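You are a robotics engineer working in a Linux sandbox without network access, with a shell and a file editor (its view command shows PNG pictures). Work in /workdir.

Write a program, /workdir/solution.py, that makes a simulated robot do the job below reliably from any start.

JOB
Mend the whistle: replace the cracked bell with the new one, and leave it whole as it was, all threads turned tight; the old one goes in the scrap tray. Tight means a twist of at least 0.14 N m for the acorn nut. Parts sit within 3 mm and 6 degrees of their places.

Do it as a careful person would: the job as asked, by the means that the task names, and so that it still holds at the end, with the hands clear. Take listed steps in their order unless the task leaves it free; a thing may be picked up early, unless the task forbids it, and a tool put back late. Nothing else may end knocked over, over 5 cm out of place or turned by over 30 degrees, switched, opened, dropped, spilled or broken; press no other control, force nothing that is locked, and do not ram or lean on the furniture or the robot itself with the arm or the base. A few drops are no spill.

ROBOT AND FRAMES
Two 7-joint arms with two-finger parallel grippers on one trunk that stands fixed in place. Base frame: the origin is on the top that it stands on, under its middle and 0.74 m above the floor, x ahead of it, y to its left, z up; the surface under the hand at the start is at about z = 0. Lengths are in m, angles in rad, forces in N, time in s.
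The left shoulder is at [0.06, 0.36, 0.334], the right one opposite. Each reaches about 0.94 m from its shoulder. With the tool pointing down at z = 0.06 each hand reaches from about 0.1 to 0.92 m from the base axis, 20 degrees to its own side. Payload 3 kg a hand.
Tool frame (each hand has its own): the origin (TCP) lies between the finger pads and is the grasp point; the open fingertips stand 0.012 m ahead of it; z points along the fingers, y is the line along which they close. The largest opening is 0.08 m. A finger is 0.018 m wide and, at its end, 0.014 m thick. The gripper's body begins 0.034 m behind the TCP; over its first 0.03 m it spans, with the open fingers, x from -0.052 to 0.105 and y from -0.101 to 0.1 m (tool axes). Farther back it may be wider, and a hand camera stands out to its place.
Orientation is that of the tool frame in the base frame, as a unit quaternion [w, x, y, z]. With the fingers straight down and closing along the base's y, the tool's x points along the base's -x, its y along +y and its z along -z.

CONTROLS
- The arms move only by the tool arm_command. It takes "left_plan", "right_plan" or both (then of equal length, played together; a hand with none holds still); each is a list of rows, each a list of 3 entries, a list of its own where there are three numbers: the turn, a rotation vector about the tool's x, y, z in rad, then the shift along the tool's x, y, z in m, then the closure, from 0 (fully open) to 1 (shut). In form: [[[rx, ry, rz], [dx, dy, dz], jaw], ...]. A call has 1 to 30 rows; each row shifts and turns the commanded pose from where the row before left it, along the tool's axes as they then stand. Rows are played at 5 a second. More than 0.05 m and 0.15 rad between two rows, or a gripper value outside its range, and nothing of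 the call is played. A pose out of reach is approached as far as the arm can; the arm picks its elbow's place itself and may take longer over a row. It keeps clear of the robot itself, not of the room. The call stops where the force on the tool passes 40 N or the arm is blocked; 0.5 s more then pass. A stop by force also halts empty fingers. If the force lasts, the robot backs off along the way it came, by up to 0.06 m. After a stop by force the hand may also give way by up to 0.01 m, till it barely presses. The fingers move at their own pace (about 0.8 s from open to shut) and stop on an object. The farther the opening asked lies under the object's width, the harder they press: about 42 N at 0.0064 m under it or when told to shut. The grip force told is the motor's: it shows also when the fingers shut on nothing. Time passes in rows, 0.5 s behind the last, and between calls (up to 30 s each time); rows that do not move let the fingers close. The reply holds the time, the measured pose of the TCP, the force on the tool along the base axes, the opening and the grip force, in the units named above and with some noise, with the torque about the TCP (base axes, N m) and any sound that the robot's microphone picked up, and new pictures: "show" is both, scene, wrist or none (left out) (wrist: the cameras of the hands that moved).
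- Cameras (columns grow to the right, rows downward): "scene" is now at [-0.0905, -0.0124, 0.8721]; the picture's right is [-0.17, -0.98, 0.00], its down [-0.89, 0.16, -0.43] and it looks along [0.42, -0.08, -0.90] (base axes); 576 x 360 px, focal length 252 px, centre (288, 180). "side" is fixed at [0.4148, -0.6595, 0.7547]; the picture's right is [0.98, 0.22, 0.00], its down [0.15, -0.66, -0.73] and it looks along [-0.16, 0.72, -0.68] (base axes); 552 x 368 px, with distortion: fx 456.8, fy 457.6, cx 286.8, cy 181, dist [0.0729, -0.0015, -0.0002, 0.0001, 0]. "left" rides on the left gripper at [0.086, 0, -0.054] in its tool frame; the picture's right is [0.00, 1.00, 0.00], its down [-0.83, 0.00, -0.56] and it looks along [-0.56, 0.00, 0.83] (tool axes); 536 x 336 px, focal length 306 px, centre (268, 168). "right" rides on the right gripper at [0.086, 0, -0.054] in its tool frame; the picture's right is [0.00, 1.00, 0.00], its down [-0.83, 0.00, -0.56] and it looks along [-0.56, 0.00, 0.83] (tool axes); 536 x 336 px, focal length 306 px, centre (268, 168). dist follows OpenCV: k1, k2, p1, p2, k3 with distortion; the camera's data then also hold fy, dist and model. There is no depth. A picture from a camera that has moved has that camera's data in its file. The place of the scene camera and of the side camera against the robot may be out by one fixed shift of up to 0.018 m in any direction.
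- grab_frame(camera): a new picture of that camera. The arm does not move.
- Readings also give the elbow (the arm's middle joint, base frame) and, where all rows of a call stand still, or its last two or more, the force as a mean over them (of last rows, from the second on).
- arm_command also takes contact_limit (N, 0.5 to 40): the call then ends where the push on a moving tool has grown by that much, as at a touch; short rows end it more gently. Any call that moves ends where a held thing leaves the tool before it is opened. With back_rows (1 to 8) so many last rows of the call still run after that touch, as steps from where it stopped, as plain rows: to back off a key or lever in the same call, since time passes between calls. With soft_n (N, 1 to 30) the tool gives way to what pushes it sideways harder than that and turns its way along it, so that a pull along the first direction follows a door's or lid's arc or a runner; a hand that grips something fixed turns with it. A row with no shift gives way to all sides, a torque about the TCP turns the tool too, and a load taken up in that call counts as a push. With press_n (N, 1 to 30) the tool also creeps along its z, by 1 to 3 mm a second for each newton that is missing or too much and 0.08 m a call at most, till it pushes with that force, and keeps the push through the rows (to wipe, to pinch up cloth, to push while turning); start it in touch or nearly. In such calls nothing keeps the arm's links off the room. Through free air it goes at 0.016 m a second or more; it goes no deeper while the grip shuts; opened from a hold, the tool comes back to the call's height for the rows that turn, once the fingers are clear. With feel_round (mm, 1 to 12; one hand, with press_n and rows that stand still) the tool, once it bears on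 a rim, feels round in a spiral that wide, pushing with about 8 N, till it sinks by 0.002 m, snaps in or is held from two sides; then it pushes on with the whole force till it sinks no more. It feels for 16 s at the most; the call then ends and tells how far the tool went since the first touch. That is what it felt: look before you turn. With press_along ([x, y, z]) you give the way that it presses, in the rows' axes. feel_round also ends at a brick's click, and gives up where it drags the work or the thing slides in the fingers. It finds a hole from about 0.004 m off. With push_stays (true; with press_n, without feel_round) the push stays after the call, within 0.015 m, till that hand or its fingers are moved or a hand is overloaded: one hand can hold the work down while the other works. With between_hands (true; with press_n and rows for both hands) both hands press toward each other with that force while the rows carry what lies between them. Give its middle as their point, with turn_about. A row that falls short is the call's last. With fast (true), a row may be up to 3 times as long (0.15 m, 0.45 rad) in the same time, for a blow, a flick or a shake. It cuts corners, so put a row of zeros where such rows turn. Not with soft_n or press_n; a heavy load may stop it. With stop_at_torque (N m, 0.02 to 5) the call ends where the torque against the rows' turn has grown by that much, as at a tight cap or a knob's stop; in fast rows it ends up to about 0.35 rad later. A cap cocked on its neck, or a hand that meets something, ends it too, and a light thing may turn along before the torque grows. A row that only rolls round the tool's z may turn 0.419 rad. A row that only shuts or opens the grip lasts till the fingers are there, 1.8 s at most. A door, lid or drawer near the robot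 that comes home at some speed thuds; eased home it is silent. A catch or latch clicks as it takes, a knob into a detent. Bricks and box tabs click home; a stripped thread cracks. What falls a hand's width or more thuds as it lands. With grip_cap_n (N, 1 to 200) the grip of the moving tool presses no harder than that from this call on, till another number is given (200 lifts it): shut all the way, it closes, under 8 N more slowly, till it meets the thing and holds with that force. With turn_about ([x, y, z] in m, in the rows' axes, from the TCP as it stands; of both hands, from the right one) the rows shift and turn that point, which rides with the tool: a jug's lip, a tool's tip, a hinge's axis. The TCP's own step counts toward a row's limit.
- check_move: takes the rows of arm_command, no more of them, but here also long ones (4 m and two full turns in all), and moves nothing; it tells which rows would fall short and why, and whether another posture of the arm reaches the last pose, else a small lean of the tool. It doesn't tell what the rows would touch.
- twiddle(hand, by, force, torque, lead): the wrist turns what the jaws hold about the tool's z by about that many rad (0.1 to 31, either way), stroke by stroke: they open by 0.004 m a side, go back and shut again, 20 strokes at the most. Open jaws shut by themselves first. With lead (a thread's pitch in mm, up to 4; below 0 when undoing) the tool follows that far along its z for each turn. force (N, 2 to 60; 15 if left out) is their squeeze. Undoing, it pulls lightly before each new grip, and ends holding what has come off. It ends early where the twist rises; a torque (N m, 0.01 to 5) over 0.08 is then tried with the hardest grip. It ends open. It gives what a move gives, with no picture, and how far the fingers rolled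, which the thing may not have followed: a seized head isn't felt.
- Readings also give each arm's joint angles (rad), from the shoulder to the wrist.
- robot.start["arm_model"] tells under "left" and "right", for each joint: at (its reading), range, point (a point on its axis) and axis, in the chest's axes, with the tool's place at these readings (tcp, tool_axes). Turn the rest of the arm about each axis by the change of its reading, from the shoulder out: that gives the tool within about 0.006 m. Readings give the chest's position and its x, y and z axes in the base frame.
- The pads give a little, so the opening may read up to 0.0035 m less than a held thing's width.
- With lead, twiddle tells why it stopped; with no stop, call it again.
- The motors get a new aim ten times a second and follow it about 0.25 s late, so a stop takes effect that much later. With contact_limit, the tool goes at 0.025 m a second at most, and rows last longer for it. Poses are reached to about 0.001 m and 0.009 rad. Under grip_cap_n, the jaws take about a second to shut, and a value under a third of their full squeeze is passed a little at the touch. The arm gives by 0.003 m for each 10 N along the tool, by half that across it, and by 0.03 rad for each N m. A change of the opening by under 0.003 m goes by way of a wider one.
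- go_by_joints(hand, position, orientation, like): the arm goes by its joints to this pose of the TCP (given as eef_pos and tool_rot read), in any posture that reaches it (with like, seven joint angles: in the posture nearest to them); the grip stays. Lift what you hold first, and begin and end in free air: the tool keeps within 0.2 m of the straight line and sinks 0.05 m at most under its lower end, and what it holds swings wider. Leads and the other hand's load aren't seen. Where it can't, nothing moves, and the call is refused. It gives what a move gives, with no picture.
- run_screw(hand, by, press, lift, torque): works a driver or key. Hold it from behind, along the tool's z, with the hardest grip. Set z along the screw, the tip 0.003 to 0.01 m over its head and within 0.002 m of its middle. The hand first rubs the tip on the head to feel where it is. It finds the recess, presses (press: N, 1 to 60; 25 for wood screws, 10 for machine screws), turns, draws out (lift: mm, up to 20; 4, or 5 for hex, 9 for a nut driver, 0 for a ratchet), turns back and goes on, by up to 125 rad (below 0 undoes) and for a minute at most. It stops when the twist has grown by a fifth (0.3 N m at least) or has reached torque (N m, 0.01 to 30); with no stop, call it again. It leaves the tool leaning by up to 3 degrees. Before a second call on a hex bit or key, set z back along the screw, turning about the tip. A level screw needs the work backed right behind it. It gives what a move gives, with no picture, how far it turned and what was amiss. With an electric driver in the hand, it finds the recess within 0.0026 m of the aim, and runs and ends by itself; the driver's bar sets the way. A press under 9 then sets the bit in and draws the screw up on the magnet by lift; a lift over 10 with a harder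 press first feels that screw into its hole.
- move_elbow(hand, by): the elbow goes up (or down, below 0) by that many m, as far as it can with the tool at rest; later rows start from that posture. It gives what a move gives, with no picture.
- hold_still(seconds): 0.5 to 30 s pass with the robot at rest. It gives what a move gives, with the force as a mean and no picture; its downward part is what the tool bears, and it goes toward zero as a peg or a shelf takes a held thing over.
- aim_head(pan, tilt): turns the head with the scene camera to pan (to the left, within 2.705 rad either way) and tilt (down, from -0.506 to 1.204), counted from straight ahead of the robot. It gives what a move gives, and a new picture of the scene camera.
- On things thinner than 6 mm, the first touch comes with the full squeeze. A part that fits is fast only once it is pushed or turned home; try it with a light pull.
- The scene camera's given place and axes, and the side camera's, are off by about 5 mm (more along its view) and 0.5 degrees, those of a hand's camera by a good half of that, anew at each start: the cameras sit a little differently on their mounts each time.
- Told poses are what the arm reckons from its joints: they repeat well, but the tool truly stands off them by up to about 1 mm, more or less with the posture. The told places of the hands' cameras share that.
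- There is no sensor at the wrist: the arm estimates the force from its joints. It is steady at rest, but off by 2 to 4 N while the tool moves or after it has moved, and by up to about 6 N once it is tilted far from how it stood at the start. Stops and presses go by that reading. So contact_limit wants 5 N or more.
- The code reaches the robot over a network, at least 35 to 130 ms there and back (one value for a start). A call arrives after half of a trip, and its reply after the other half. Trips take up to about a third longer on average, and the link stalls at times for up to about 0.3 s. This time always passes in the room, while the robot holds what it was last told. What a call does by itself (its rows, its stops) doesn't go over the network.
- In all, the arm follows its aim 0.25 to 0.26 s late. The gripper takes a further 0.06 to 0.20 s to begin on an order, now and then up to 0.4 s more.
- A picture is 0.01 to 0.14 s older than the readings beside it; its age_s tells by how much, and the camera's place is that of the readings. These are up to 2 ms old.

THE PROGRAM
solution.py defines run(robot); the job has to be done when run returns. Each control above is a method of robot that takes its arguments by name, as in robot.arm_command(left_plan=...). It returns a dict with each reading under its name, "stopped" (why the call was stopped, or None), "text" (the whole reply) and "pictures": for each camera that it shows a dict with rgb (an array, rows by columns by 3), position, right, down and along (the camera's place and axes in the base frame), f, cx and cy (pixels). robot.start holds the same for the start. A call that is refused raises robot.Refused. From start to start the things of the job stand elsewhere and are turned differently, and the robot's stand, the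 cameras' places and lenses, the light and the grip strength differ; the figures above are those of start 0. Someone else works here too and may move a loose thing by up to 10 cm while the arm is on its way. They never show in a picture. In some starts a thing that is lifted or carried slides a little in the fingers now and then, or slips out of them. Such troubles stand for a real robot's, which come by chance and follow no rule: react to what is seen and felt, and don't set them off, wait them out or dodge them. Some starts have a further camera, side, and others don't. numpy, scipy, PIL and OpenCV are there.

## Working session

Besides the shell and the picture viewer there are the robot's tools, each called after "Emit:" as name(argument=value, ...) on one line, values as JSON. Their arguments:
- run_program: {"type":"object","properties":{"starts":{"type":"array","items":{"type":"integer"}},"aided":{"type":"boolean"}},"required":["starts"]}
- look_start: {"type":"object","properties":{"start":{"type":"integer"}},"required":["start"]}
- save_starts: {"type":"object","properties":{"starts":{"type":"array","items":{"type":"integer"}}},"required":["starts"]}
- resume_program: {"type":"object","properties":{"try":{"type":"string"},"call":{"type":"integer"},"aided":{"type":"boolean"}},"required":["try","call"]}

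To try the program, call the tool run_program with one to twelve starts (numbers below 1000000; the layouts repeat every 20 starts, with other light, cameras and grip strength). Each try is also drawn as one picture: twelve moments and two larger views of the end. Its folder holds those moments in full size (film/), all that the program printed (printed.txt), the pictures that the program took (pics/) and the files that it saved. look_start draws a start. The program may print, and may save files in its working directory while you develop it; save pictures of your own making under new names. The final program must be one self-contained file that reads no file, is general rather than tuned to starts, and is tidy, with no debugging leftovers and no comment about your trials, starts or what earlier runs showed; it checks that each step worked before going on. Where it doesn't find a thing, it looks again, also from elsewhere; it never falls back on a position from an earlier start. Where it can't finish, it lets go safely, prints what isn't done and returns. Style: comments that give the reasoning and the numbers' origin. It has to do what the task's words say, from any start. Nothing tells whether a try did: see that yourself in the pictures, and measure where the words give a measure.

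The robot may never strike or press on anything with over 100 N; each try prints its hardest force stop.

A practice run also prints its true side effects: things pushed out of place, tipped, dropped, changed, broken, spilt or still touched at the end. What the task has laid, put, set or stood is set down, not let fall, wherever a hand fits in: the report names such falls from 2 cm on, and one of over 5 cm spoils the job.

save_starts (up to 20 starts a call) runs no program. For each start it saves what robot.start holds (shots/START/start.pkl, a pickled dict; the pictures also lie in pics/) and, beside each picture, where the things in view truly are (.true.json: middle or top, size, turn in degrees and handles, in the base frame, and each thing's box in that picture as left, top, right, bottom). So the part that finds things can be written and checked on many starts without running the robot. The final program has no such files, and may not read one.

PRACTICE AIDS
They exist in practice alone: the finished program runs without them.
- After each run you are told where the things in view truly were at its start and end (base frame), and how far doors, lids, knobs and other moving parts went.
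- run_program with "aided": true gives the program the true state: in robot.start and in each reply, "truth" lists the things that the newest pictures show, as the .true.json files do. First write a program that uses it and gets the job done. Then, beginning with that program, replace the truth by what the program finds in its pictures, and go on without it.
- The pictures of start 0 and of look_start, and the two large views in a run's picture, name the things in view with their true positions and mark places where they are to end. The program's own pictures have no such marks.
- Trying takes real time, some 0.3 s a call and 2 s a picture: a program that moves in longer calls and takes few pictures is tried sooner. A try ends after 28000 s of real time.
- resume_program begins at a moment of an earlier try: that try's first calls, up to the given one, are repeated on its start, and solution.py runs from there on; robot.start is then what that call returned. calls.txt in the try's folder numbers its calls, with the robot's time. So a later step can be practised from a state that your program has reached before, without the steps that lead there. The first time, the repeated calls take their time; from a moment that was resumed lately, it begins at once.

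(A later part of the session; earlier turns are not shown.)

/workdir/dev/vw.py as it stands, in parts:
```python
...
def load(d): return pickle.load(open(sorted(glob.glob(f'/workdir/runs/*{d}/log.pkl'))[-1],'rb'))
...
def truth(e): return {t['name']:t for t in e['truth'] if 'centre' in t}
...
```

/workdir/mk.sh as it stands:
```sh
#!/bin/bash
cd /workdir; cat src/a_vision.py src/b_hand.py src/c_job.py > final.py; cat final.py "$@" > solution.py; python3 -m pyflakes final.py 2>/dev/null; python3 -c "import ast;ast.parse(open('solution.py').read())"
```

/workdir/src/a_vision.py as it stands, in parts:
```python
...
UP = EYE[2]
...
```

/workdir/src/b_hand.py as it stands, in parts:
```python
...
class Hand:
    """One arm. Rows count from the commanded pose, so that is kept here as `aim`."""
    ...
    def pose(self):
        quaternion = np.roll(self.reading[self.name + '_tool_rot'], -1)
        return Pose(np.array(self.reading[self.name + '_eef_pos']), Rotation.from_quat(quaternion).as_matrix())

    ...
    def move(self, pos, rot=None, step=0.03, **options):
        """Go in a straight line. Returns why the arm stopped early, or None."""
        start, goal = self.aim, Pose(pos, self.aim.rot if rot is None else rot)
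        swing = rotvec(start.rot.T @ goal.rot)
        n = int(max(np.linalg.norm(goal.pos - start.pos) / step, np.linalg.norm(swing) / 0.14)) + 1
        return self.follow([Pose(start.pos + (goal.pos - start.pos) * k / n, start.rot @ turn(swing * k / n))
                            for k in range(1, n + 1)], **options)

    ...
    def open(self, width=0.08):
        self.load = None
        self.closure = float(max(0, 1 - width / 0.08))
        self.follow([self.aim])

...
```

```bash
cd /workdir; sed -n 421,900p src/c_job.py
```

```text
        else:
            raise Trouble(f'the {part.name} did not come down on its place')
        self.let_go(foot[2] + part.shape.height + 0.05)
        pose, quality = self.see_loose(hand.look(), part, foot)
        part.last_seen, part.pose = foot, pose if quality > SEEN else None
        if part.pose is None:
            raise Trouble(f'the {part.name} does not stand where it was put')

    # ---- the nut

    def see_nut(self):
        """Measure the whistle and the nut's height, with the open fingers round the nut."""
        view = self.hand.look()
        self.see_whistle(view, self.nut)
        start = Pose(self.over_stem(self.nut.pose.pos[2]), turn(UP * self.hand.yaw))
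        pose, quality = locate(view, self.nut.model, [start], np.outer(span(0.0015, 0.0003), UP), RISING)
        if quality < SEEN - 0.1:
            self.nut.last_seen, self.nut.pose = start.pos, None
            raise Trouble('the acorn nut is not on its thread')
        self.nut.pose = Pose(pose.pos, EYE)
        return self.rise(self.nut)

    def wind_back(self, yaw):
        """Open round the nut, swing to the start of a stroke, and return the nut's rise."""
        hand = self.hand
        hand.open(2 * NUT.radius + 0.012)
        hand.screw(hand.aim.pos, hand.yaw - yaw, step=0.4)
        hand.go(self.over_stem(self.nut.pose.pos[2] + self.nut.grip), facing(yaw))
        rise = self.see_nut()
        # Each stroke shoves the loose whistle a little, so the grip leans toward where it stood.
        back = (self.home - self.whistle.pos) * [1, 1, 0]
        back *= min(1, 0.0006 / max(np.linalg.norm(back), 1e-9))
        hand.settle(self.nut.pose.pos + UP * self.nut.grip + back, facing(yaw))
        return rise

    def comes_free(self):
        """Pull on the held part a mm at a time, and give up well before the whistle (12 N) lifts."""
        hand = self.hand
        start, height = hand.aim.pos, hand.pose.pos[2]
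        for k in range(1, 7):
            hand.move(start + UP * 0.001 * k)
            if hand.reading[hand.name + '_force'][2] < -6:
                break
        else:
            if hand.pose.pos[2] > height + 0.004:
                return True
        hand.move(start)
        return False

    def unscrew(self):
        """Undo the nut stroke by stroke, following its thread; ends with it in the fingers."""
        hand, nut = self.hand, self.nut
        for _ in range(26):  # twice the strokes that the thread is long
            rise = self.wind_back(-STROKE / 2)
            self.take(nut, HARDEST)
            hand.screw(hand.aim.pos, -0.2, step=0.05)  # slowly while it breaks loose
            hand.screw(hand.aim.pos, 0.2 - STROKE, -LEAD)
            nut.pose = Pose(nut.pose.pos + UP * LEAD, EYE)
            if rise + LEAD > nut.perch - nut.seat - PITCH and self.comes_free():
                return
        raise Trouble('the acorn nut does not come off')

    def catch_thread(self):
        """Turn the nut, pressed lightly on the stem's tip; true once a pull shows that it holds."""
        hand = self.hand
        hand.move(hand.aim.pos - UP * 0.001)
        hand.screw(self.whistle.pos, STROKE, LEAD)
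        return not self.comes_free()

    def tighten(self):
        """Run the nut down and pull it tight, with the fingers as a slipping clutch.

        The arm's torque reading strays by 0.1 N m, too much to stop on. But the pads
        slip on the knurl at about 0.012 N m for each N of grip, so the grip sets the twist.
        """
        hand, nut = self.hand, self.nut
        seated, rises = 0, []
        # The picture tells the height to about a stroke's worth, hence three strokes more.
        while seated < 3:
            rise = self.wind_back(STROKE / 2)
            rises.append(rise)
            seated = seated + 1 if rise < LEAD else 0
            stalled = not seated and len(rises) > 3 and rises[-4] - rise < LEAD
            if len(rises) > 30:
                raise Trouble('the acorn nut does not go down to its seat')
            self.close_on(nut, HOLD if stalled else RUN_DOWN)
            sink = np.clip(rise, 0, LEAD)
            hand.screw(hand.aim.pos, STROKE, sink)
            nut.pose = Pose(nut.pose.pos - UP * sink, EYE)
        for _ in range(3):
            self.wind_back(0.3)
            self.close_on(nut, PULL_TIGHT)
            squeeze = hand.reading[hand.name + '_finger_force']
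            if squeeze > HOLD:  # with grip to spare, press the whistle down so that it does not turn along
                hand.move(hand.aim.pos - UP * 0.0015)
            hand.screw(hand.aim.pos, 0.5, step=0.05)
        if squeeze * 0.012 < 0.14 or self.wind_back(0.0) > LEAD:
            raise Trouble('the acorn nut is not tight on its seat')

    # ---- the steps

    def survey(self):
        self.use(np.array([0.30, 0.03, 0]))
        view = self.find_whistle()
        self.use(self.whistle.pos)
        poses = [Pose(self.whistle.pos, turn(UP * yaw)) for yaw in span(0.4, 0.02)]
        for view in self.lookouts():
            if self.board is None:
                pose, quality = locate(view, [(BOARD, 0.0)], poses, level_shifts(0.11, 0.003), STANDING_TURNED)
                self.board = pose if quality > SEEN - 0.1 else None
            if self.board and self.see_tray(view):
                break
        else:
            raise Trouble('the board or the scrap tray was not found')
        self.home = self.whistle.pos
        self.find(self.new)
        for part in self.stack:
            part.pose = Pose(self.whistle.pos + UP * part.seat, EYE)

    def lay_aside(self, part):
        if part.pose is None:
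            self.find(part)
        if apart(part.pose.pos, self.whistle.pos) < BODY.radius + part.shape.radius:
            self.pick(part, self.whistle.pos)
            self.set_down(self.free_places(part))

    def scrap(self, part):
        if part.pose is None:
            self.find(part)
        if TRAY.beyond(self.tray, part.pose.pos) > -part.shape.radius:
            self.pick(part, self.tray.pos)
            self.set_down(self.tray_places())

    def thread_on(self, part):
        """Lower the held part over the stem. The hole is a fraction of a mm wider than the stem."""
        hand, is_nut = self.hand, part is self.nut
        yaw = STROKE / 2 if is_nut else 0.0
        height = BOARD_TOP + BODY.height + 0.012
        self.attempt = (hand, self.holding_upright(self.over_stem(height), yaw))
        hand.travel(*self.attempt[1])
        for nudge in np.array([[0, 0], [0, 0], [1, 0], [-1, 0], [0, 1], [0, -1], [2, 0], [-2, 0]]) * 0.0008:
            view = hand.look()
            self.see_load(view)
            self.see_whistle(view)
            tool = self.holding_upright(self.over_stem(height) + facing(yaw)[:, :2] @ nudge, yaw)
            hand.settle(*tool)
            seat = BOARD_TOP + part.seat
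            for _ in range(3):
                hand.move(tool.pos - UP * (height - seat + 0.003), step=0.003, contact_limit=TOUCH)
                foot = hand.load_pose.pos[2] - BOARD_TOP
                if abs(foot - part.perch) < 0.003 or foot < part.seat + 0.002:
                    break
            if self.catch_thread() if is_nut else foot < part.perch - 0.005:
                return
            if not is_nut:
                self.see_resting_load(hand.look(), BOARD_TOP + part.perch)
            height = BOARD_TOP + part.perch + 0.005
            hand.go(hand.aim.pos + UP * 0.005)
            hand.go(*self.holding_upright(self.over_stem(height), yaw))
        raise Trouble(f'the {part.name} does not go onto the stem')

    def put_on(self, part):
        if part.pose is None:
            self.find(part)
        if part not in self.stack:
            self.pick(part, self.whistle.pos)
            self.thread_on(part)
            self.let_go(OVER_STEM)
            self.check_stem(part)
        if part not in self.stack:
            raise Trouble(f'the {part.name} does not sit on its seat')

    def screw_on(self, nut):
        if nut.pose is None:
            self.find(nut)
        if nut in self.stack:
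            self.use(self.whistle.pos)
            self.reach_round(nut)
        else:
            self.pick(nut, self.whistle.pos)
            self.thread_on(nut)
            nut.pose = self.hand.load_pose
            self.stack.append(nut)
        self.tighten()
        self.hand.go(self.over_stem(OVER_STEM), step=0.01)

    def recover(self):
        """Get back to an empty hand over everything."""
        hand = self.hand
        if self.attempt:
            self.failures.append(self.attempt)
        hand.aim = hand.pose
        if hand.load is None:
            hand.open(min(0.08, max(hand.opening + 0.02, 0.05)))
            self.robot.hold_still(seconds=2)  # what fell comes to rest
        hand.go(np.r_[hand.aim.pos[:2], max(hand.aim.pos[2], TRAVEL)], step=0.01)
        if self.whistle is None:
            self.find_whistle()
        if hand.load:
            self.set_down(self.free_places(hand.load))

    def persist(self, step, *arguments):
        """Do a step; after trouble, recover and begin it again from what is then seen."""
        for k in range(TRIES):
            try:
                if k:
                    self.recover()
                self.attempt = None
                step(*arguments)
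                return True
            except (Trouble, self.robot.Refused) as trouble:
                print(f'Trouble: {trouble}.')
        return False


def run(robot):
    job = Job(robot)
    steps = [('finding the things', job.survey),
             ('taking off the acorn nut', job.lay_aside, job.nut),
             ('taking off the lock collar', job.lay_aside, job.collar),
             ('putting the cracked bell in the scrap tray', job.scrap, job.old),
             ('fitting the new bell', job.put_on, job.new),
             ('fitting the lock collar', job.put_on, job.collar),
             ('fitting and tightening the acorn nut', job.screw_on, job.nut)]
    for k, (_, step, *arguments) in enumerate(steps):
        if not job.persist(step, *arguments):
            print('Not done: ' + '; '.join(text for text, *_ in steps[k:]) + '.')
            break
    else:
        print('The whistle is mended.')
    job.hand.open(0.05)
    job.hand.go(np.r_[job.hand.aim.pos[:2], 0.33], step=0.01)
```

```bash
cd /workdir; cat dev/probe.py; cat dev/sum.py; cat dev/vw.py; ls dev runs | head -120
```

```text
# ======== development probe (not part of the program)
import sys,pickle,traceback
np.set_printoptions(precision=1,suppress=True,linewidth=200)
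_LOG=open('dbg.txt','w');_J=[None];_T={};_V=[];_R=[None]
def _p(*a): print('%.0f'%(_R[0]['t'] if _R[0] else 0),*a,file=_LOG,flush=True)
_NAMES={id(BODY):'whistle body',id(COLLAR):'lock collar',id(NUT):'acorn nut',id(BELL):'bell',id(BOARD):'whistle board',id(TRAY):'scrap tray'}
_fit=fit
def fit(views,model,pose,slack,*a,**k):
    r=_fit(views,model,pose,slack,*a,**k);f=sys._getframe(1);f=f.f_back if f.f_code.co_name=='locate' else f
    s,z=model[0];n=_NAMES[id(s)];c=r[0].pos+r[0].rot[:,2]*(z+s.height/2)+(np.array([0,-.001,0]) if s is BODY else 0)
    ts=[t for m,t in _T.items() if n in m];e=''
    if ts: t=min(ts,key=lambda t:np.linalg.norm(c-t['centre']));e='err %s tilt %.0f/%s'%((c-t['centre'])*1e3,np.degrees(tilt(r[0].rot)),t['tilt'])
    _p('   fit #%d'%(len(_V)-1),f.f_code.co_name,n,'q %.2f'%r[1],c*1e3,e);return r
_follow=Hand.follow
def follow(s,poses,**o):
    try: return _follow(s,poses,**o)
    finally:
        r=_R[0]=s.reading;_T.update({t['name']:t for t in r.get('truth',[]) if 'centre' in t})
        snd=[l for l in r['text'].split('\n') if any(w in l.lower() for w in('sound','hear','thud','crack','click')) and 'truth' not in l and 'cracked bell' not in l]
        if r['stopped'] or snd: _p('   stop',s.pose.pos*1e3,(r['stopped'] or '')[:60],snd,'F',r[s.name+'_force'])
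Hand.follow=follow
_look=Hand.look
def look(s):
    v=_look(s);_V.append(dict(tag=sys._getframe(1).f_code.co_name,hand=s.name,pic=s.reading['pictures'][s.name],truth=s.reading.get('truth'),pos=s.pose.pos,rot=s.pose.rot,width=s.opening,mount=v.mount));return v
Hand.look=look
def _trace(name):
    f=getattr(Job,name)
    def g(s,*a,**k):
        _p(name,*[x.name for x in a if isinstance(x,Part)],s.hand.name if s.hand else '')
        try: r=f(s,*a,**k)
        except Trouble as t: _p('  !',name,t);raise
        if name=='wind_back' and _T: _p('  rise %.2f'%(r*1e3),'rel',(_T['acorn nut']['yaw']-_T['whistle body']['yaw']+180)%360-180,'body',_T['whistle body']['yaw']+90,(s.whistle.pos-s.home)[:2]*1e3)
        if name in('take',): _p('  hold',s.hand.hold.pos*1e3,s.hand.opening,s.hand.reading[s.hand.name+'_finger_force'])
        if name in('comes_free','catch_thread'): _p('  ->',r,s.hand.reading[s.hand.name+'_force'])
        return r
    setattr(Job,name,g)
for _n in('survey','find','calibrate','check_stem','pick_from_stem','pick_loose','take','set_down','thread_on','catch_thread','comes_free','wind_back','tighten','unscrew','recover','let_go'): _trace(_n)
_screw=Hand.screw
def screw(s,axis,angle,*a,**k):
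    r=_screw(s,axis,angle,*a,**k)
    e=rotvec(s.pose.rot.T@s.aim.rot);d=(s.pose.pos-s.aim.pos)*1e3
    if np.linalg.norm(e)>0.03 or np.linalg.norm(d)>2.2: _p('  short stroke',np.degrees(e),d,s.reading[s.name+'_joint angles'])
    return r
Hand.screw=screw;_TW=True
_run=run
def run(robot):
    try: _run(robot)
    except Exception: traceback.print_exc(file=sys.stdout)
    finally: pickle.dump(_V,open('log.pkl','wb'))
import sys,glob,re,numpy as np,collections
# summary of a batch: events, then the lowest qualities and largest errors by kind of fit
Q=collections.defaultdict(list)
for f in sorted(glob.glob(f'/workdir/runs/{sys.argv[1]}_*/dbg.txt')):
    L=open(f).read().split('\n');n=f.split('/')[-2];r=[l for l in L if ' rise ' in l]
    print(n,'grip',next((l.split()[-1] for l in L if ' hold ' in l),''),'left' if any('calibrate left' in l for l in L) else '','short',sum('short stroke' in l for l in L),'|',' ; '.join(' '.join(l.split()[2:7:2]) for l in r[-5:]),r[-1][r[-1].index('['):] if r else '')
    for l in L:
        if '  ! ' in l and 'recover' not in l or ('stop' in l and "[] F" not in l and 'stopped ' not in l) : print('    ',l[:130])
        m=re.match(r'\d+ +fit #(\d+) (\w+) (.*) q (\S+) \[.*?\] err \[(.*)\]',l)
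        if m:
            e=np.array(m[5].split(),float);Q[m[2],m[3]].append((float(m[4]),np.hypot(*e[:2]),e[2],n[4:]+'#'+m[1]))
if len(sys.argv)>2:
  for k,v in sorted(Q.items()):
    good=sorted(x for x in v if x[1]<3);bad=sorted((x for x in v if x[1]>=3),reverse=True)
    print(*k,len(good),'low',[(x[0],x[3]) for x in good[:2]],'maxerr',max([(round(float(x[1]),1),x[3]) for x in good],default=''),'| off',[(x[0],int(x[1]),x[3]) for x in bad[:2]])
import sys;sys.path[:0]=['/workdir/dev','/workdir']
import glob,pickle,cv2,numpy as np
from final import *
np.set_printoptions(precision=2,suppress=True,linewidth=200)
def load(d): return pickle.load(open(sorted(glob.glob(f'/workdir/runs/*{d}/log.pkl'))[-1],'rb'))
def view(e,m=None): return View(e['pic'],Pose(e['pos'],e['rot']),e['width'],e['mount'] if m is None else m)
def draw(e,things=(),box=None,sc=3):
    v=view(e);x0,y0,x1,y1=box or (0,0,536,336)
    im=cv2.resize(e['pic']['rgb'][y0:y1,x0:x1,::-1].copy(),None,fx=sc,fy=sc,interpolation=cv2.INTER_CUBIC if sc>1 else cv2.INTER_AREA)
    for k,(m,p) in enumerate(things):
        for q in v.project(v.outline(m,p,[t for j,t in enumerate(things) if j!=k])[0]): cv2.circle(im,tuple(np.round(((q-[x0,y0]+0.5)*sc-0.5)*16).astype(int)),12,(255,0,255) if k==0 else (255,255,0),-1,cv2.LINE_AA,4)
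    return im
def sheet(ims,cols=4,out='/tmp/a.png'):
    h=max(i.shape[0] for i in ims);w=max(i.shape[1] for i in ims);ims=[np.pad(i,((0,h-i.shape[0]+2),(0,w-i.shape[1]+2),(0,0))) for i in ims]
    while len(ims)%cols: ims.append(ims[0]*0)
    cv2.imwrite(out,np.vstack([np.hstack(ims[i:i+cols]) for i in range(0,len(ims),cols)]))
def truth(e): return {t['name']:t for t in e['truth'] if 'centre' in t}
if __name__=='__main__':
    L=load(sys.argv[1]);sc=float(sys.argv[2]);ims=[]
    for k in sys.argv[3:]:
        im=draw(L[int(k)],sc=sc);cv2.putText(im,'#%s %s'%(k,L[int(k)]['tag']),(3,12),0,.45,(0,255,255),1);ims.append(im)
    sheet(ims,min(len(ims),max(1,int(1700/536/sc))))
dev:
aided.py
base.py
inh.py
log.py
probe.py
prof.py
prof2.py
sum.py
surv.py
vw.py
x.py

runs:
002_start0
003_start0
004_start0
005_start0
006_start0
007_start0
008_start0
009_start0
010_start0
010_start1
011_start0
012_start0
013_start12
013_start2
013_start3
013_start9
014_start3
015_start2
015_start24
015_start25
015_start26
015_start27
015_start9
016_start2
017_start2
018_start2
019_start3
019_start8
019_start9
020_start0
020_start2
021_start1
021_start3
021_start4
021_start5
021_start6
021_start8
```

```bash
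cd /workdir; python3 dev/sum.py 021 q
```

```text
021_start1 grip 32.0  short 0 | 0.00 95.0 0.0 ; 0.19 94.0 0.0 ; 0.28 88.0 -2.0 ; 0.25 87.0 -2.0 ; 0.10 86.0 -2.0 [-1.6  1.2]
021_start3 grip 41.9  short 0 | 4.87 -66.0 2.0 ; 5.62 107.0 2.0 ; 5.83 -81.0 2.0 ; 6.73 90.0 3.0 ; 7.13 -97.0 2.0 [-1.7 -1.3]
     393   ! thread_on the new bell slipped out of the fingers
     404   ! find the right hand stopped 175 mm short of its aim
     411   ! find the right hand stopped 175 mm short of its aim
     418   ! find the right hand stopped 175 mm short of its aim
     424   ! find the right hand stopped 175 mm short of its aim
     431   ! find the right hand stopped 175 mm short of its aim
021_start4 grip 21.6  short 0 | -0.69 89.0 1.0 ; -0.26 88.0 0.0 ; -0.67 86.0 0.0 ; -0.31 85.0 0.0 ; -0.74 85.0 0.0 [-0.7  0.4]
021_start5 grip 31.2 left short 0 | 5.03 -73.0 1.0 ; 5.53 98.0 1.0 ; 6.19 -90.0 1.0 ; 6.71 82.0 1.0 ; 7.30 -107.0 1.0 [ 2.1 -0.9]
     248    stop [362.3  18.8 245.4]  ['heard: thud'] F [0.3, 0.2, -1.1]
     248   ! set_down the acorn nut slipped out of the fingers
     357   ! set_down the cracked bell does not stand where it was put
     436   ! pick_loose the lock collar is not where it was
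     505   ! pick_loose the acorn nut is not where it was
     520   ! pick_loose the acorn nut is not where it was
     530   ! pick_loose the right hand has no way to handle the acorn nut there
     535   ! pick_loose the right hand has no way to handle the acorn nut there
     539   ! pick_loose the right hand has no way to handle the acorn nut there
     568   ! pick_loose the left hand has no way to handle the acorn nut there
021_start6 grip 26.4 left short 0 | 4.96 -73.0 0.0 ; 5.45 97.0 2.0 ; 5.99 -91.0 2.0 ; 6.71 81.0 2.0 ; 7.20 -108.0 2.0 [-0.9  0.9]
     439   ! pick_loose the lock collar is not where it was
     453   ! pick_loose the right hand has no way to handle the lock collar there
     458   ! pick_loose the right hand has no way to handle the lock collar there
     463   ! pick_loose the right hand has no way to handle the lock collar there
     491   ! pick_loose the left hand has no way to handle the lock collar there
     496   ! pick_loose the left hand has no way to handle the lock collar there
021_start8 grip 35.8 left short 38 | 0.22 124.0 0.0 ; 0.15 123.0 0.0 ; 0.06 116.0 0.0 ; 0.12 115.0 0.0 ; 0.09 115.0 -1.0 [ 2.6 -0.8]
calibrate whistle body 9 low [(0.67, 'start8#4'), (0.74, 'start1#4')] maxerr (1.5, 'start5#67') | off []
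find_whistle whistle body 4 low [(0.49, 'start4#0'), (0.66, 'start1#0')] maxerr (2.6, 'start1#0') | off [(0.61, 6, 'start4#1'), (0.6, 3, 'start5#0')]
see_load acorn nut 15 low [(0.25, 'start8#35'), (0.35, 'start3#34')] maxerr (1.7, 'start8#65') | off [(0.55, 5, 'start4#35')]
see_load bell 22 low [(0.51, 'start1#42'), (0.52, 'start8#53')] maxerr (1.3, 'start5#49') | off []
see_load lock collar 20 low [(0.34, 'start6#38'), (0.34, 'start3#38')] maxerr (1.7, 'start8#59') | off []
see_loose acorn nut 15 low [(0.55, 'start8#61'), (0.57, 'start1#56')] maxerr (1.8, 'start3#35') | off [(0.75, 7, 'start5#63'), (0.74, 69, 'start5#61')]
see_loose bell 30 low [(0.72, 'start8#51'), (0.78, 'start1#43')] maxerr (1.8, 'start8#7') | off [(0.5, 301, 'start6#6'), (0.43, 181, 'start5#6')]
see_loose lock collar 22 low [(0.66, 'start8#55'), (0.67, 'start8#57')] maxerr (2.1, 'start5#56') | off [(0.62, 240, 'start5#53'), (0.54, 164, 'start6#52')]
see_nut acorn nut 136 low [(0.73, 'start4#75'), (0.75, 'start4#11')] maxerr (1.7, 'start3#22') | off []
see_on_stem acorn nut 6 low [(0.86, 'start8#8'), (0.87, 'start4#8')] maxerr (0.8, 'start4#8') | off [(0.52, 148, 'start5#34'), (0.25, 136, 'start5#34')]
see_on_stem bell 11 low [(0.73, 'start1#40'), (0.75, 'start3#40')] maxerr (1.2, 'start5#50') | off []
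see_on_stem lock collar 10 low [(0.65, 'start8#37'), (0.7, 'start8#60')] maxerr (1.4, 'start5#36') | off [(0.37, 3, 'start8#37')]
see_resting_load acorn nut 81 low [(0.58, 'start1#31'), (0.58, 'start1#23')] maxerr (1.8, 'start1#23') | off []
see_resting_load bell 12 low [(0.61, 'start8#52'), (0.61, 'start1#41')] maxerr (1.4, 'start4#42') | off []
see_resting_load lock collar 10 low [(0.49, 'start6#37'), (0.5, 'start3#37')] maxerr (1.6, 'start8#58') | off []
see_tray scrap tray 5 low [(0.71, 'start5#5'), (0.84, 'start8#6')] maxerr (1.7, 'start6#5') | off [(0.71, 3, 'start4#6'), (0.47, 4, 'start8#5')]
see_whistle whistle body 181 low [(0.55, 'start8#33'), (0.56, 'start8#29')] maxerr (2.7, 'start8#1') | off [(0.87, 3, 'start5#64'), (0.79, 4, 'start6#53')]
survey whistle board 6 low [(0.85, 'start8#5'), (0.87, 'start1#5')] maxerr (1.1, 'start3#5') | off []
```

```bash
cd /workdir; grep -n -A200 'the acorn nut slipped' runs/021_start5/dbg.txt | cut -c1-150 | head -150; cat runs/021_start5/printed.txt
```

```text
122:248   ! set_down the acorn nut slipped out of the fingers
123-248 recover right
124-252 find acorn nut right
125-252 check_stem acorn nut right
126-257    fit #34 see_whistle whistle body q 0.77 [362.2  18.6  84.2] err [ 1.2 -0.4 -0.8] tilt 0/0
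127-257    fit #34 see_on_stem acorn nut q 0.25 [362.2  19.6 164.6] err [-99.8  93.6 155.6] tilt 0/104
128-257    fit #34 see_on_stem acorn nut q 0.52 [347.5  19.8 171.8] err [-114.5   93.8  162.8] tilt 25/104
129-264    fit #35 see_loose acorn nut q 0.69 [529.2 -87.1  15. ] err [ 67.2 -13.1   6. ] tilt 0/104
130-264    fit #35 see_loose acorn nut q 0.52 [522.   64.1  15. ] err [ 60.  138.1   6. ] tilt 0/104
131-264    fit #35 see_loose acorn nut q 0.53 [511.2  82.2  15. ] err [ 49.2 156.2   6. ] tilt 0/104
132-264    fit #35 see_loose acorn nut q 0.55 [517.4 201.8  15. ] err [ 55.4 275.8   6. ] tilt 0/104
133-264    fit #35 see_loose acorn nut q 0.28 [369.4 -25.5  37.5] err [-92.6  48.5  28.5] tilt 0/104
134-264    fit #35 see_loose acorn nut q 0.24 [ 511.1 -115.8   15. ] err [ 49.1 -41.8   6. ] tilt 0/104
135-264    fit #35 see_loose acorn nut q 0.40 [379.3 242.2  24. ] err [-82.7 316.2  15. ] tilt 0/104
136-264    fit #35 see_loose acorn nut q 0.61 [460.9 -75.   15. ] err [-1.1 -1.   6. ] tilt 0/104
137-264 pick_from_stem lock collar right
138-264 check_stem lock collar right
139-270    fit #36 see_whistle whistle body q 0.79 [362.2  18.7  84.2] err [ 1.2 -0.3 -0.8] tilt 0/0
140-270    fit #36 see_on_stem lock collar q 0.79 [362.3  19.6 148.1] err [1.3 0.6 0.1] tilt 0/0
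141-276 take lock collar right
142-278    fit #37 see_resting_load lock collar q 0.65 [362.3  19.3 148.1] err [1.3 0.3 0.1] tilt 0/0
143-278   hold [-0.  -0.3 12.9] 0.0232 20.4
144-278 comes_free right
145-283   -> True [0.2, 1.4, -2.4]
146-285 set_down right
147-298    fit #38 see_load lock collar q 0.47 [274.7 169.9  44. ] err [ 0.7 -0.1  0. ] tilt 0/0
148-298    fit #38 see_load lock collar q 0.68 [274.7 169.9  44.4] err [ 0.7 -0.1  0.4] tilt 1/0
149-301    stop [274.8 170.4  22.3] stopped in row 7 (right hand): the force on the tool changed [] F [-0.3, 0.9, -0.2]
150-301 let_go right
151-308    fit #39 see_loose lock collar q 0.77 [275.  169.7  13.5] err [ 1.  -0.3 -0.5] tilt 0/0
152-308 pick_from_stem cracked bell right
153-308 check_stem cracked bell right
154-314    fit #40 see_whistle whistle body q 0.80 [361.9  18.7  84.2] err [ 0.9 -0.3 -0.8] tilt 0/0
155-314    fit #40 see_on_stem bell q 0.78 [361.9  19.6 116.2] err [-0.1  0.6  0.2] tilt 0/0
156-323 take cracked bell right
157-326    fit #41 see_resting_load bell q 0.75 [362.4  19.6 116.2] err [ 0.4 -0.4  0.2] tilt 0/0
158-326   hold [-0.6 -0.1 42.3] 0.0419 18.0
159-326 comes_free right
160-331   -> True [0.0, 0.9, -2.2]
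161-335 set_down right
162-346    fit #42 see_load bell q 0.66 [ 349.7 -129.3   69.6] err [ 0.7 -0.3  0.6] tilt 0/0
163-346    fit #42 see_load bell q 0.73 [ 349.6 -129.4   69.3] err [ 0.6 -0.4  0.3] tilt 0/0
164-349    stop [ 349.5 -129.3   55.9] stopped in row 7 (right hand): the force on the tool changed [] F [0.8, 1.0, -2.4]
165-349 let_go right
166-357    fit #43 see_loose bell q 0.16 [ 354.4 -140.7   40. ] err [  5.4  -1.7 -61. ] tilt 0/1
167-357   ! set_down the cracked bell does not stand where it was put
168-357 recover right
169-364 find cracked bell right
170-370    fit #44 see_loose bell q 0.82 [ 349.8 -127.2   40. ] err [0.8 0.8 0. ] tilt 0/0
171-370    fit #44 see_loose bell q 0.43 [513.  -75.1  27. ] err [164.   52.9 -13. ] tilt 0/0
172-370    fit #44 see_loose bell q 0.41 [ 308.4 -124.9   40. ] err [-40.6   3.1   0. ] tilt 0/0
173-370    fit #44 see_loose bell q 0.33 [392.5 -86.5  40. ] err [43.5 41.5  0. ] tilt 0/0
174-370    fit #44 see_loose bell q 0.36 [506.7  12.1  27. ] err [157.7 140.1 -13. ] tilt 0/0
175-370 pick_loose new bell right
176-378    fit #45 see_loose bell q 0.94 [349.8 240.   36. ] err [ 0.8 -0.   0. ] tilt 0/0
177-386    fit #46 see_loose bell q 0.89 [350.1 240.1  36. ] err [1.1 0.1 0. ] tilt 0/0
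178-390    fit #47 see_loose bell q 0.88 [350.3 240.1  36. ] err [1.3 0.1 0. ] tilt 0/0
179-393 take new bell right
180-396    fit #48 see_resting_load bell q 0.88 [349.7 239.8  36. ] err [ 0.7 -0.2  0. ] tilt 0/0
181-396   hold [ 1.1 -0.2 42.6] 0.0416 18.4
182-397 thread_on new bell right
183-403    fit #49 see_load bell q 0.85 [362.1  19.4 198.6] err [ 1.1 -0.6  0.6] tilt 0/0
184-403    fit #49 see_load bell q 0.76 [362.   19.3 198.6] err [ 1.  -0.7  0.6] tilt 1/0
185-403    fit #49 see_whistle whistle body q 0.74 [362.1  18.6  84.2] err [ 0.1 -0.4 -0.8] tilt 0/0
186-411    stop [363.1  19.7 132. ] stopped in row 29 (right hand): the force on the tool change [] F [0.0, 1.7, -0.3]
187-411 let_go right
188-417 check_stem new bell right
189-420    fit #50 see_whistle whistle body q 0.75 [362.1  18.6  84.2] err [ 0.1 -0.4 -0.8] tilt 0/0
190-420    fit #50 see_on_stem bell q 0.89 [362.1  19.4 115.5] err [ 1.1  0.4 -0.5] tilt 0/0
191-420 pick_loose lock collar right
192-425    fit #51 see_loose lock collar q 0.76 [274.5 169.8  13.5] err [ 0.5 -0.2 -0.5] tilt 0/0
193-436    fit #52 see_loose lock collar q 0.11 [262.5 168.6  13.5] err [-39.5  58.6  -0.5] tilt 0/0
194-436   ! pick_loose the lock collar is not where it was
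195-436 recover right
196-444 find lock collar right
197-450    fit #53 see_loose lock collar q 0.83 [302.8 110.9  13.5] err [ 0.8  0.9 -0.5] tilt 0/0
198-450    fit #53 see_loose lock collar q 0.62 [464.  -67.6   4.5] err [ 162.  -177.6   -9.5] tilt 0/0
199-450    fit #53 see_loose lock collar q 0.43 [512.5  44.3   4.5] err [210.5 -65.7  -9.5] tilt 0/0
200-450    fit #53 see_loose lock collar q 0.53 [523.9 203.7   4.5] err [221.9  93.7  -9.5] tilt 0/0
201-450    fit #53 see_loose lock collar q 0.39 [516.9  84.    4.5] err [214.9 -26.   -9.5] tilt 0/0
202-450    fit #53 see_loose lock collar q 0.31 [365.5 -28.5  27. ] err [  63.5 -138.5   13. ] tilt 0/0
203-450    fit #53 see_loose lock collar q 0.00 [358.7  28.7  27. ] err [ 56.7 -81.3  13. ] tilt 0/0
204-450    fit #53 see_loose lock collar q 0.25 [357.3  -9.7  27. ] err [  55.3 -119.7   13. ] tilt 0/0
205-450 pick_loose lock collar right
206-457    fit #54 see_loose lock collar q 0.84 [302.6 110.   13.5] err [ 0.6  0.  -0.5] tilt 0/0
207-468    fit #55 see_loose lock collar q 0.72 [303.2 109.2  13.5] err [ 1.2 -0.8 -0.5] tilt 0/0
208-472    fit #56 see_loose lock collar q 0.78 [303.5 108.6  13.5] err [ 1.5 -1.4 -0.5] tilt 0/0
209-474 take lock collar right
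210-477    fit #57 see_resting_load lock collar q 0.73 [303.7 109.   13.5] err [ 0.7 -1.  -0.5] tilt 0/0
211-477   hold [-0.2  0.7 13.3] 0.0231 20.6
212-478 thread_on lock collar right
213-484    fit #58 see_load lock collar q 0.60 [362.4  18.8 176.2] err [ 1.4 -0.2  0.2] tilt 0/0
214-484    fit #58 see_load lock collar q 0.79 [362.3  18.5 175.9] err [ 1.3 -0.5 -0.1] tilt 1/0
215-484    fit #58 see_whistle whistle body q 0.82 [361.8  18.4  84.2] err [-0.2 -0.6 -0.8] tilt 0/0
216-490 let_go right
217-496 check_stem lock collar right
218-499    fit #59 see_whistle whistle body q 0.86 [361.7  18.5  84.2] err [-0.3 -0.5 -0.8] tilt 0/0
219-499    fit #59 see_on_stem lock collar q 0.83 [361.7  19.8 148.5] err [ 0.7 -0.2  0.5] tilt 0/0
220-499 pick_loose acorn nut right
221-505    fit #60 see_loose acorn nut q 0.23 [ 527.6 -100.4   15. ] err [ 65.6 -26.4   6. ] tilt 0/104
222-505   ! pick_loose the acorn nut is not where it was
223-505 recover right
224-509 find acorn nut right
225-514    fit #61 see_loose acorn nut q 0.74 [530.8 -83.   15. ] err [68.8 -9.   6. ] tilt 0/104
226-514    fit #61 see_loose acorn nut q 0.42 [521.4  64.   15. ] err [ 59.4 138.    6. ] tilt 0/104
227-514    fit #61 see_loose acorn nut q 0.61 [517.  201.8  15. ] err [ 55.  275.8   6. ] tilt 0/104
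228-514    fit #61 see_loose acorn nut q 0.43 [511.   82.9  15. ] err [ 49.  156.9   6. ] tilt 0/104
229-514    fit #61 see_loose acorn nut q 0.20 [ 510.7 -115.6   15. ] err [ 48.7 -41.6   6. ] tilt 0/104
230-514    fit #61 see_loose acorn nut q 0.41 [360.6 -27.7  37.5] err [-101.4   46.3   28.5] tilt 0/104
231-514    fit #61 see_loose acorn nut q 0.64 [463.9 -66.7  15. ] err [1.9 7.3 6. ] tilt 0/104
232-514    fit #61 see_loose acorn nut q 0.41 [ 438.7 -201.3   24. ] err [ -23.3 -127.3   15. ] tilt 0/104
233-514    fit #61 see_loose acorn nut q 0.38 [ 262.7 -201.2   24. ] err [-199.3 -127.2   15. ] tilt 0/104
234-514 pick_loose acorn nut right
235-520    fit #62 see_loose acorn nut q 0.45 [523.2 -82.4  15. ] err [61.2 -8.4  6. ] tilt 0/104
236-520   ! pick_loose the acorn nut is not where it was
237-520 recover right
238-525 find acorn nut right
239-530    fit #63 see_loose acorn nut q 0.74 [530.5 -83.1  15. ] err [68.5 -9.1  6. ] tilt 0/104
240-530    fit #63 see_loose acorn nut q 0.48 [511.7  83.5  15. ] err [ 49.7 157.5   6. ] tilt 0/104
241-530    fit #63 see_loose acorn nut q 0.52 [517.3 201.7  15. ] err [ 55.3 275.7   6. ] tilt 0/104
242-530    fit #63 see_loose acorn nut q 0.46 [521.5  63.5  15. ] err [ 59.5 137.5   6. ] tilt 0/104
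243-530    fit #63 see_loose acorn nut q 0.36 [ 511.4 -117.9   15. ] err [ 49.4 -43.9   6. ] tilt 0/104
244-530    fit #63 see_loose acorn nut q 0.45 [360.1 -28.   37.5] err [-101.9   46.    28.5] tilt 0/104
245-530    fit #63 see_loose acorn nut q 0.75 [464.4 -67.   15. ] err [2.4 7.  6. ] tilt 0/104
246-530    fit #63 see_loose acorn nut q 0.38 [397.8 -93.8  28. ] err [-64.2 -19.8  19. ] tilt 0/104
247-530    fit #63 see_loose acorn nut q 0.44 [ 438.8 -201.1   24. ] err [ -23.2 -127.1   15. ] tilt 0/104
248-530 pick_loose acorn nut right
249-530   ! pick_loose the right hand has no way to handle the acorn nut there
250-530 recover right
251-535 pick_loose acorn nut right
252-535   ! pick_loose the right hand has no way to handle the acorn nut there
253-535 recover right
254-539 pick_loose acorn nut right
255-539   ! pick_loose the right hand has no way to handle the acorn nut there
256-539 recover right
257-550 calibrate left
258-557    fit #64 see_whistle whistle body q 0.87 [359.9  16.2  84.2] err [-2.1 -2.8 -0.8] tilt 0/0
259-568    fit #67 calibrate whistle body q 0.85 [361.6  17.6  84.2] err [-0.4 -1.4 -0.8] tilt 0/0
260-568 pick_loose acorn nut left
261-568   ! pick_loose the left hand has no way to handle the acorn nut there
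Trouble: the acorn nut slipped out of the fingers.
Trouble: the cracked bell does not stand where it was put.
Trouble: the lock collar is not where it was.
Trouble: the acorn nut is not where it was.
Trouble: the acorn nut is not where it was.
Trouble: the right hand has no way to handle the acorn nut there.
Trouble: the right hand has no way to handle the acorn nut there.
Trouble: the right hand has no way to handle the acorn nut there.
Trouble: the left hand has no way to handle the acorn nut there.
Not done: fitting and tightening the acorn nut.
```

```bash
cd /workdir; tail -40 runs/021_start3/dbg.txt | cut -c1-200; cat runs/021_start3/printed.txt; tail -22 runs/021_start3/calls.txt | cut -c1-260; ls runs/021_start3
```

```text
317 pick_from_stem cracked bell right
317 check_stem cracked bell right
324    fit #40 see_whistle whistle body q 0.80 [258.2  66.6  84.2] err [ 0.2 -0.4 -0.8] tilt 0/0
324    fit #40 see_on_stem bell q 0.75 [258.2  67.3 115.7] err [ 0.2 -0.7 -0.3] tilt 0/0
333 take cracked bell right
336    fit #41 see_resting_load bell q 0.78 [258.5  67.2 115.7] err [ 0.5 -0.8 -0.3] tilt 0/0
336   hold [-1.  -0.4 43. ] 0.0419 20.2
336 comes_free right
340   -> True [1.6, 0.6, -2.8]
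344 set_down right
356    fit #42 see_load bell q 0.81 [250.2 -80.4  69.5] err [ 0.2 -0.4 -0.5] tilt 0/0
356    fit #42 see_load bell q 0.82 [250.1 -80.4  69.3] err [ 0.1 -0.4 -0.7] tilt 1/0
358    stop [249.2 -78.9  55.8] stopped in row 7 (right hand): the force on the tool changed [] F [-0.9, 0.4, -0.1]
358 let_go right
366    fit #43 see_loose bell q 0.85 [249.7 -84.2  40. ] err [-0.3 -0.2  0. ] tilt 0/0
366 pick_loose new bell right
373    fit #44 see_loose bell q 0.90 [184.4 167.   36. ] err [ 0.4 -1.   0. ] tilt 0/0
382    fit #45 see_loose bell q 0.88 [184.1 167.2  36. ] err [ 0.1 -0.8  0. ] tilt 0/0
386    fit #46 see_loose bell q 0.91 [184. 167.  36.] err [-0. -1.  0.] tilt 0/0
388 take new bell right
391    fit #47 see_resting_load bell q 0.89 [184.2 166.8  36. ] err [ 0.2 -0.2  0. ] tilt 0/0
391   hold [-0.5 -0.6 42.6] 0.0416 20.7
392 thread_on new bell right
393    stop [183.8 167.2 112.2] stopped in row 3 (right hand): the held thing left the tool; [] F [-0.5, 0.0, -1.3]
393   ! thread_on the new bell slipped out of the fingers
393 recover right
401 find new bell right
404   ! find the right hand stopped 175 mm short of its aim
404 recover right
408 find new bell right
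411   ! find the right hand stopped 175 mm short of its aim
411 recover right
415 find new bell right
418   ! find the right hand stopped 175 mm short of its aim
418 recover right
422 find new bell right
424   ! find the right hand stopped 175 mm short of its aim
424 recover right
428 find new bell right
431   ! find the right hand stopped 175 mm short of its aim
Trouble: the new bell slipped out of the fingers.
Trouble: the right hand stopped 175 mm short of its aim.
Trouble: the right hand stopped 175 mm short of its aim.
Trouble: the right hand stopped 175 mm short of its aim.
Trouble: the right hand stopped 175 mm short of its aim.
Trouble: the right hand stopped 175 mm short of its aim.
Not done: fitting the new bell; fitting the lock collar; fitting and tightening the acorn nut.
Traceback (most recent call last):
  File "solution.py", line 1195, in run
    try: _run(robot)
         ~~~~^^^^^^^
  File "solution.py", line 1146, in run
    job.hand.go(np.r_[job.hand.aim.pos[:2], 0.33], step=0.01)
    ~~~~~~~~~~~^^^^^^^^^^^^^^^^^^^^^^^^^^^^^^^^^^^^^^^^^^^^^^
  File "solution.py", line 429, in go
    raise Trouble(f'the {self.name} hand stopped {miss * 1000:.0f} mm short of its aim')
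<run_path>.Trouble: the right hand stopped 86 mm short of its aim
337 415.1 s check_move
338 415.9 s arm_command
339 416.7 s arm_command
340 417.5 s arm_command
341 418.2 s arm_command
342 420.8 s hold_still
343 421.6 s arm_command
344 421.7 s check_move
345 422.5 s arm_command
346 423.3 s arm_command
347 424.1 s arm_command
348 424.9 s arm_command
349 427.4 s hold_still
350 428.2 s arm_command
351 428.3 s check_move
352 429.1 s arm_command
353 429.9 s arm_command
354 430.7 s arm_command
355 432.7 s arm_command
356 433.4 s arm_command
357 434.2 s arm_command
358 435.0 s arm_command
calls.txt
dbg.txt
film
film.png
log.pkl
pics
printed.txt
solution.py
```

```bash
cd /workdir; python3 dev/vw.py 021_start5 1.0 42 43 44 35 61 62; python3 - <<'E'
import sys;sys.path[:0]=['dev']
from vw import *
L=load('021_start5')
for k in (42,43,44): print(k,L[k]['pos'],L[k]['width'],truth(L[k]).get('cracked bell'))
E
```

```text
42 [ 0.35 -0.13  0.08] 0.0419 {'name': 'cracked bell', 'centre': [0.349, -0.129, 0.069], 'size': [0.042, 0.042, 0.054], 'yaw': -89.0, 'tilt': 0, 'foot_top_z': [0.042, 0.096]}
43 [ 0.35 -0.13  0.12] 0.0613 {'name': 'cracked bell', 'centre': [0.349, -0.139, 0.101], 'size': [0.042, 0.042, 0.054], 'yaw': -89.0, 'tilt': 1, 'foot_top_z': [0.074, 0.128]}
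44 [0.39 0.02 0.42] 0.0799 {'name': 'cracked bell', 'centre': [0.349, -0.128, 0.04], 'size': [0.042, 0.042, 0.054], 'yaw': -96.0, 'tilt': 0, 'foot_top_z': [0.013, 0.067]}
```

View /tmp/a.png

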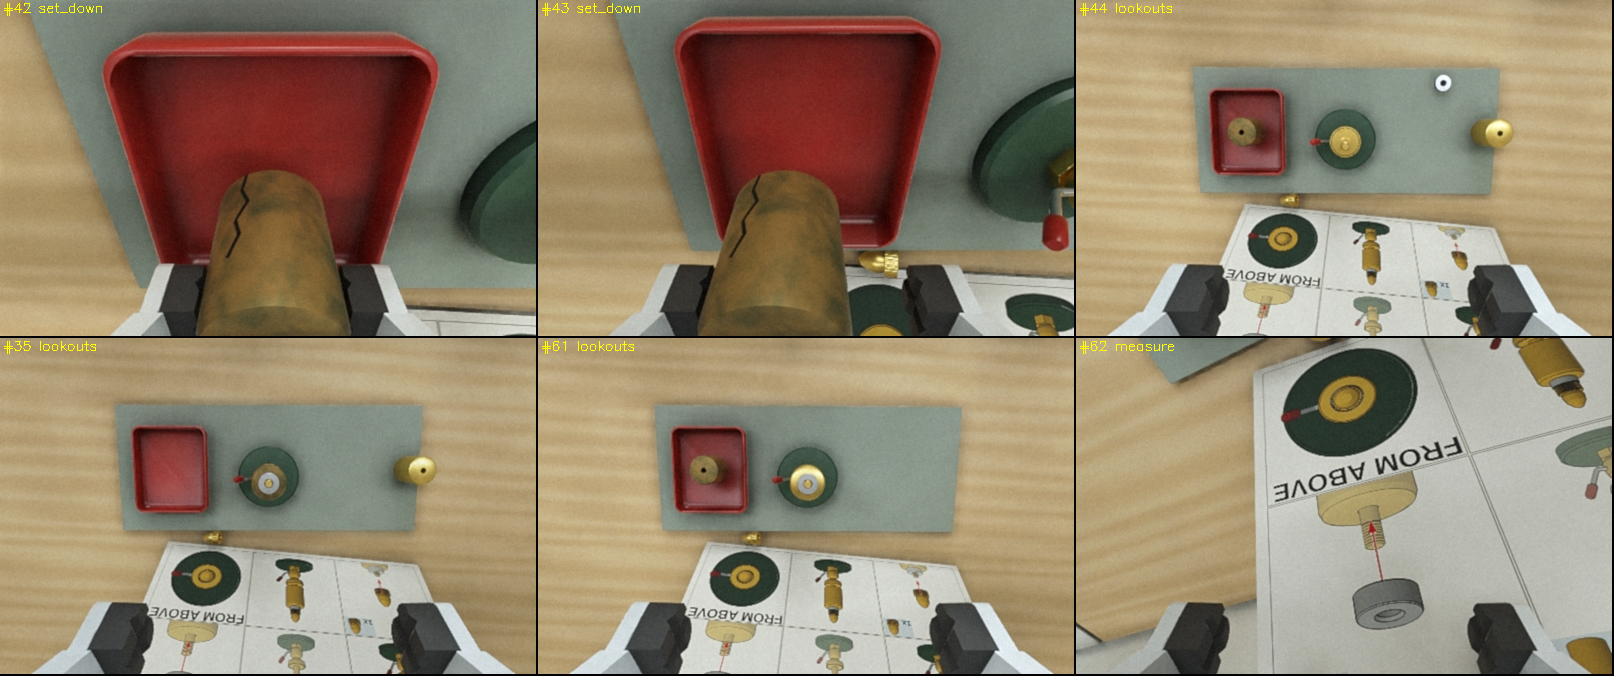

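```bash
cd /workdir; grep -n -E ' (34[5-9]|35[0-8])\.[0-9] s' runs/021_start5/calls.txt; grep -E ' (39[2-9]|40[0-4])\.[0-9] s' runs/021_start3/calls.txt; for f in runs/0{15,16,17,18,19,20,21}_*/dbg.txt; do echo $f $(grep -B4 -A1 let_go $f | grep -E 'see_(load|loose) bell' | sed -n '2,3p' | sed 's/.*q //' | tr '\n' ' '); done; cat dev/x.py | head -40
```

```text
260:260 345.4 s arm_command
261:261 346.2 s arm_command
262:262 347.2 s arm_command
263:263 349.2 s arm_command
264:264 350.5 s arm_command
265:265 351.8 s arm_command
266:266 353.0 s arm_command
267:267 354.8 s arm_command
268:268 355.8 s arm_command
269:269 356.6 s arm_command
270:270 357.7 s arm_command
319 392.9 s arm_command
320 394.1 s arm_command
321 396.7 s hold_still
322 401.4 s arm_command
323 401.5 s check_move
324 402.3 s arm_command
325 403.1 s arm_command
326 403.9 s arm_command
327 404.9 s arm_command
runs/015_*/dbg.txt
runs/016_start2/dbg.txt 0.85 [300.5 -78.5 68.4] err [0.5 0.5 0.4] tilt 0/0 0.88 [300.3 -68.7 40. ] err [0.3 0.3 0. ] tilt 0/0
runs/017_*/dbg.txt
runs/018_*/dbg.txt
runs/019_start3/dbg.txt
runs/019_start8/dbg.txt 0.80 [ 200.2 -178.7 69.3] err [ 0.2 -0.7 -0.7] tilt 0/0 0.86 [ 199.6 -178.5 40. ] err [-0.4 -0.5 0. ] tilt 0/0
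runs/019_start9/dbg.txt 0.74 [ 300.1 -229.1 69.3] err [-0.9 -0.1 0.3] tilt 0/1 0.75 [ 300.8 -229.5 40. ] err [-0.2 0.5 0. ] tilt 0/0
runs/020_*/dbg.txt
runs/021_start1/dbg.txt 0.60 [348.9 -30.4 70.3] err [-0.1 0.6 0.3] tilt 0/0 0.78 [349. -29.8 40. ] err [-0. 0.2 0. ] tilt 0/0
runs/021_start3/dbg.txt 0.82 [250.1 -80.4 69.3] err [ 0.1 -0.4 -0.7] tilt 1/0 0.85 [249.7 -84.2 40. ] err [-0.3 -0.2 0. ] tilt 0/0
runs/021_start4/dbg.txt 0.88 [ 349.8 -127.6 71.1] err [-0.2 0.4 0.1] tilt 0/0 0.87 [ 349.6 -127.6 40. ] err [-0.4 0.4 0. ] tilt 0/0
runs/021_start5/dbg.txt 0.73 [ 349.6 -129.4 69.3] err [ 0.6 -0.4 0.3] tilt 0/0 0.16 [ 354.4 -140.7 40. ] err [ 5.4 -1.7 -61. ] tilt 0/1
runs/021_start6/dbg.txt 0.87 [ 350.3 -229.2 69.8] err [ 0.3 0.8 -0.2] tilt 0/0 0.89 [ 349.9 -229. 40. ] err [-0.1 0. 0. ] tilt 0/0
runs/021_start8/dbg.txt 0.79 [ 199.1 -178.3 69.7] err [ 0.1 -0.3 -0.3] tilt 0/0 0.87 [ 199.5 -168.7 40. ] err [ 0.5 -0.7 0. ] tilt 0/0

def run(robot):
    j=Job(robot);j.use(np.array([.3,.03,0]));j.find_whistle();j.use(j.whistle.pos);h=j.hand
    def rel():
        t={t['name']:t for t in robot.grab_frame(camera=h.name)['truth']}
        return (t['acorn nut']['yaw']-t['whistle body']['yaw']+180)%360-180,t['whistle body']['yaw']+90
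    def M(): return np.mean([robot.hold_still(seconds=0.5)[h.name+'_moment'][2] for _ in range(3)])
    p=j.over_stem(0.1655);h.open(0.034);h.go(p);h.settle(p)
    def back(to):
        h.open(0.034);h.settle(p,facing(-0.2));h.shut(200);h.screw(p,-np.radians(to-rel()[0]),step=0.05);h.open(0.034)
    out=[]
    for cap in (5,10,15,20,25,30,200):
        back(20);h.settle(p,facing(0.5));h.shut(cap);h.screw(p,1.0,step=0.05)
        out.append('%.0fN:%d/%d M%.2f'%(h.reading[h.name+'_finger_force'],*rel(),h.reading[h.name+'_moment'][2]))
    print(*out,sep=' | ');out=[]
    back(20);h.settle(p,facing(0.3));h.shut(200)
    for k in range(22):
        h.screw(p,0.035);out.append('%d:%.2f'%(rel()[0],h.reading[h.name+'_moment'][2]))
    print(*out)
    h.open(0.034);h.go(p+UP*.05)grep: runs/015_*/dbg.txt: No such file or directory
grep: runs/017_*/dbg.txt: No such file or directory
grep: runs/018_*/dbg.txt: No such file or directory
grep: runs/020_*/dbg.txt: No such file or directory
```

```bash
cd /workdir; cat > dev/x.py <<'E'

def run(robot):
    np.set_printoptions(precision=1,suppress=True)
    h=Hand(robot,'right');h.closure=1.0
    def st(tag):
        r=robot.grab_frame(camera='right');t={t['name']:t for t in r['truth']}['cracked bell']
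        print(tag,'open %.1f'%(h.opening*1e3),'tcp',h.pose.pos*1e3,'bell',t['centre'],t['yaw'],t['tilt'],'F',h.reading['right_force'],h.reading['right_finger_force'])
    st('start');held=h.opening
    for w in (held+0.0015,held+0.005,0.062): h.open(w);st('open')
    h.move(h.aim.pos-UP*0.003);st('down3')
    h.move(h.aim.pos+UP*0.003);st('up3')
    h.move(h.aim.pos+UP*0.005);st('up5')
    print(h.reading['text'][:900])
E
./mk.sh dev/x.py
```

```text
(no output)
```

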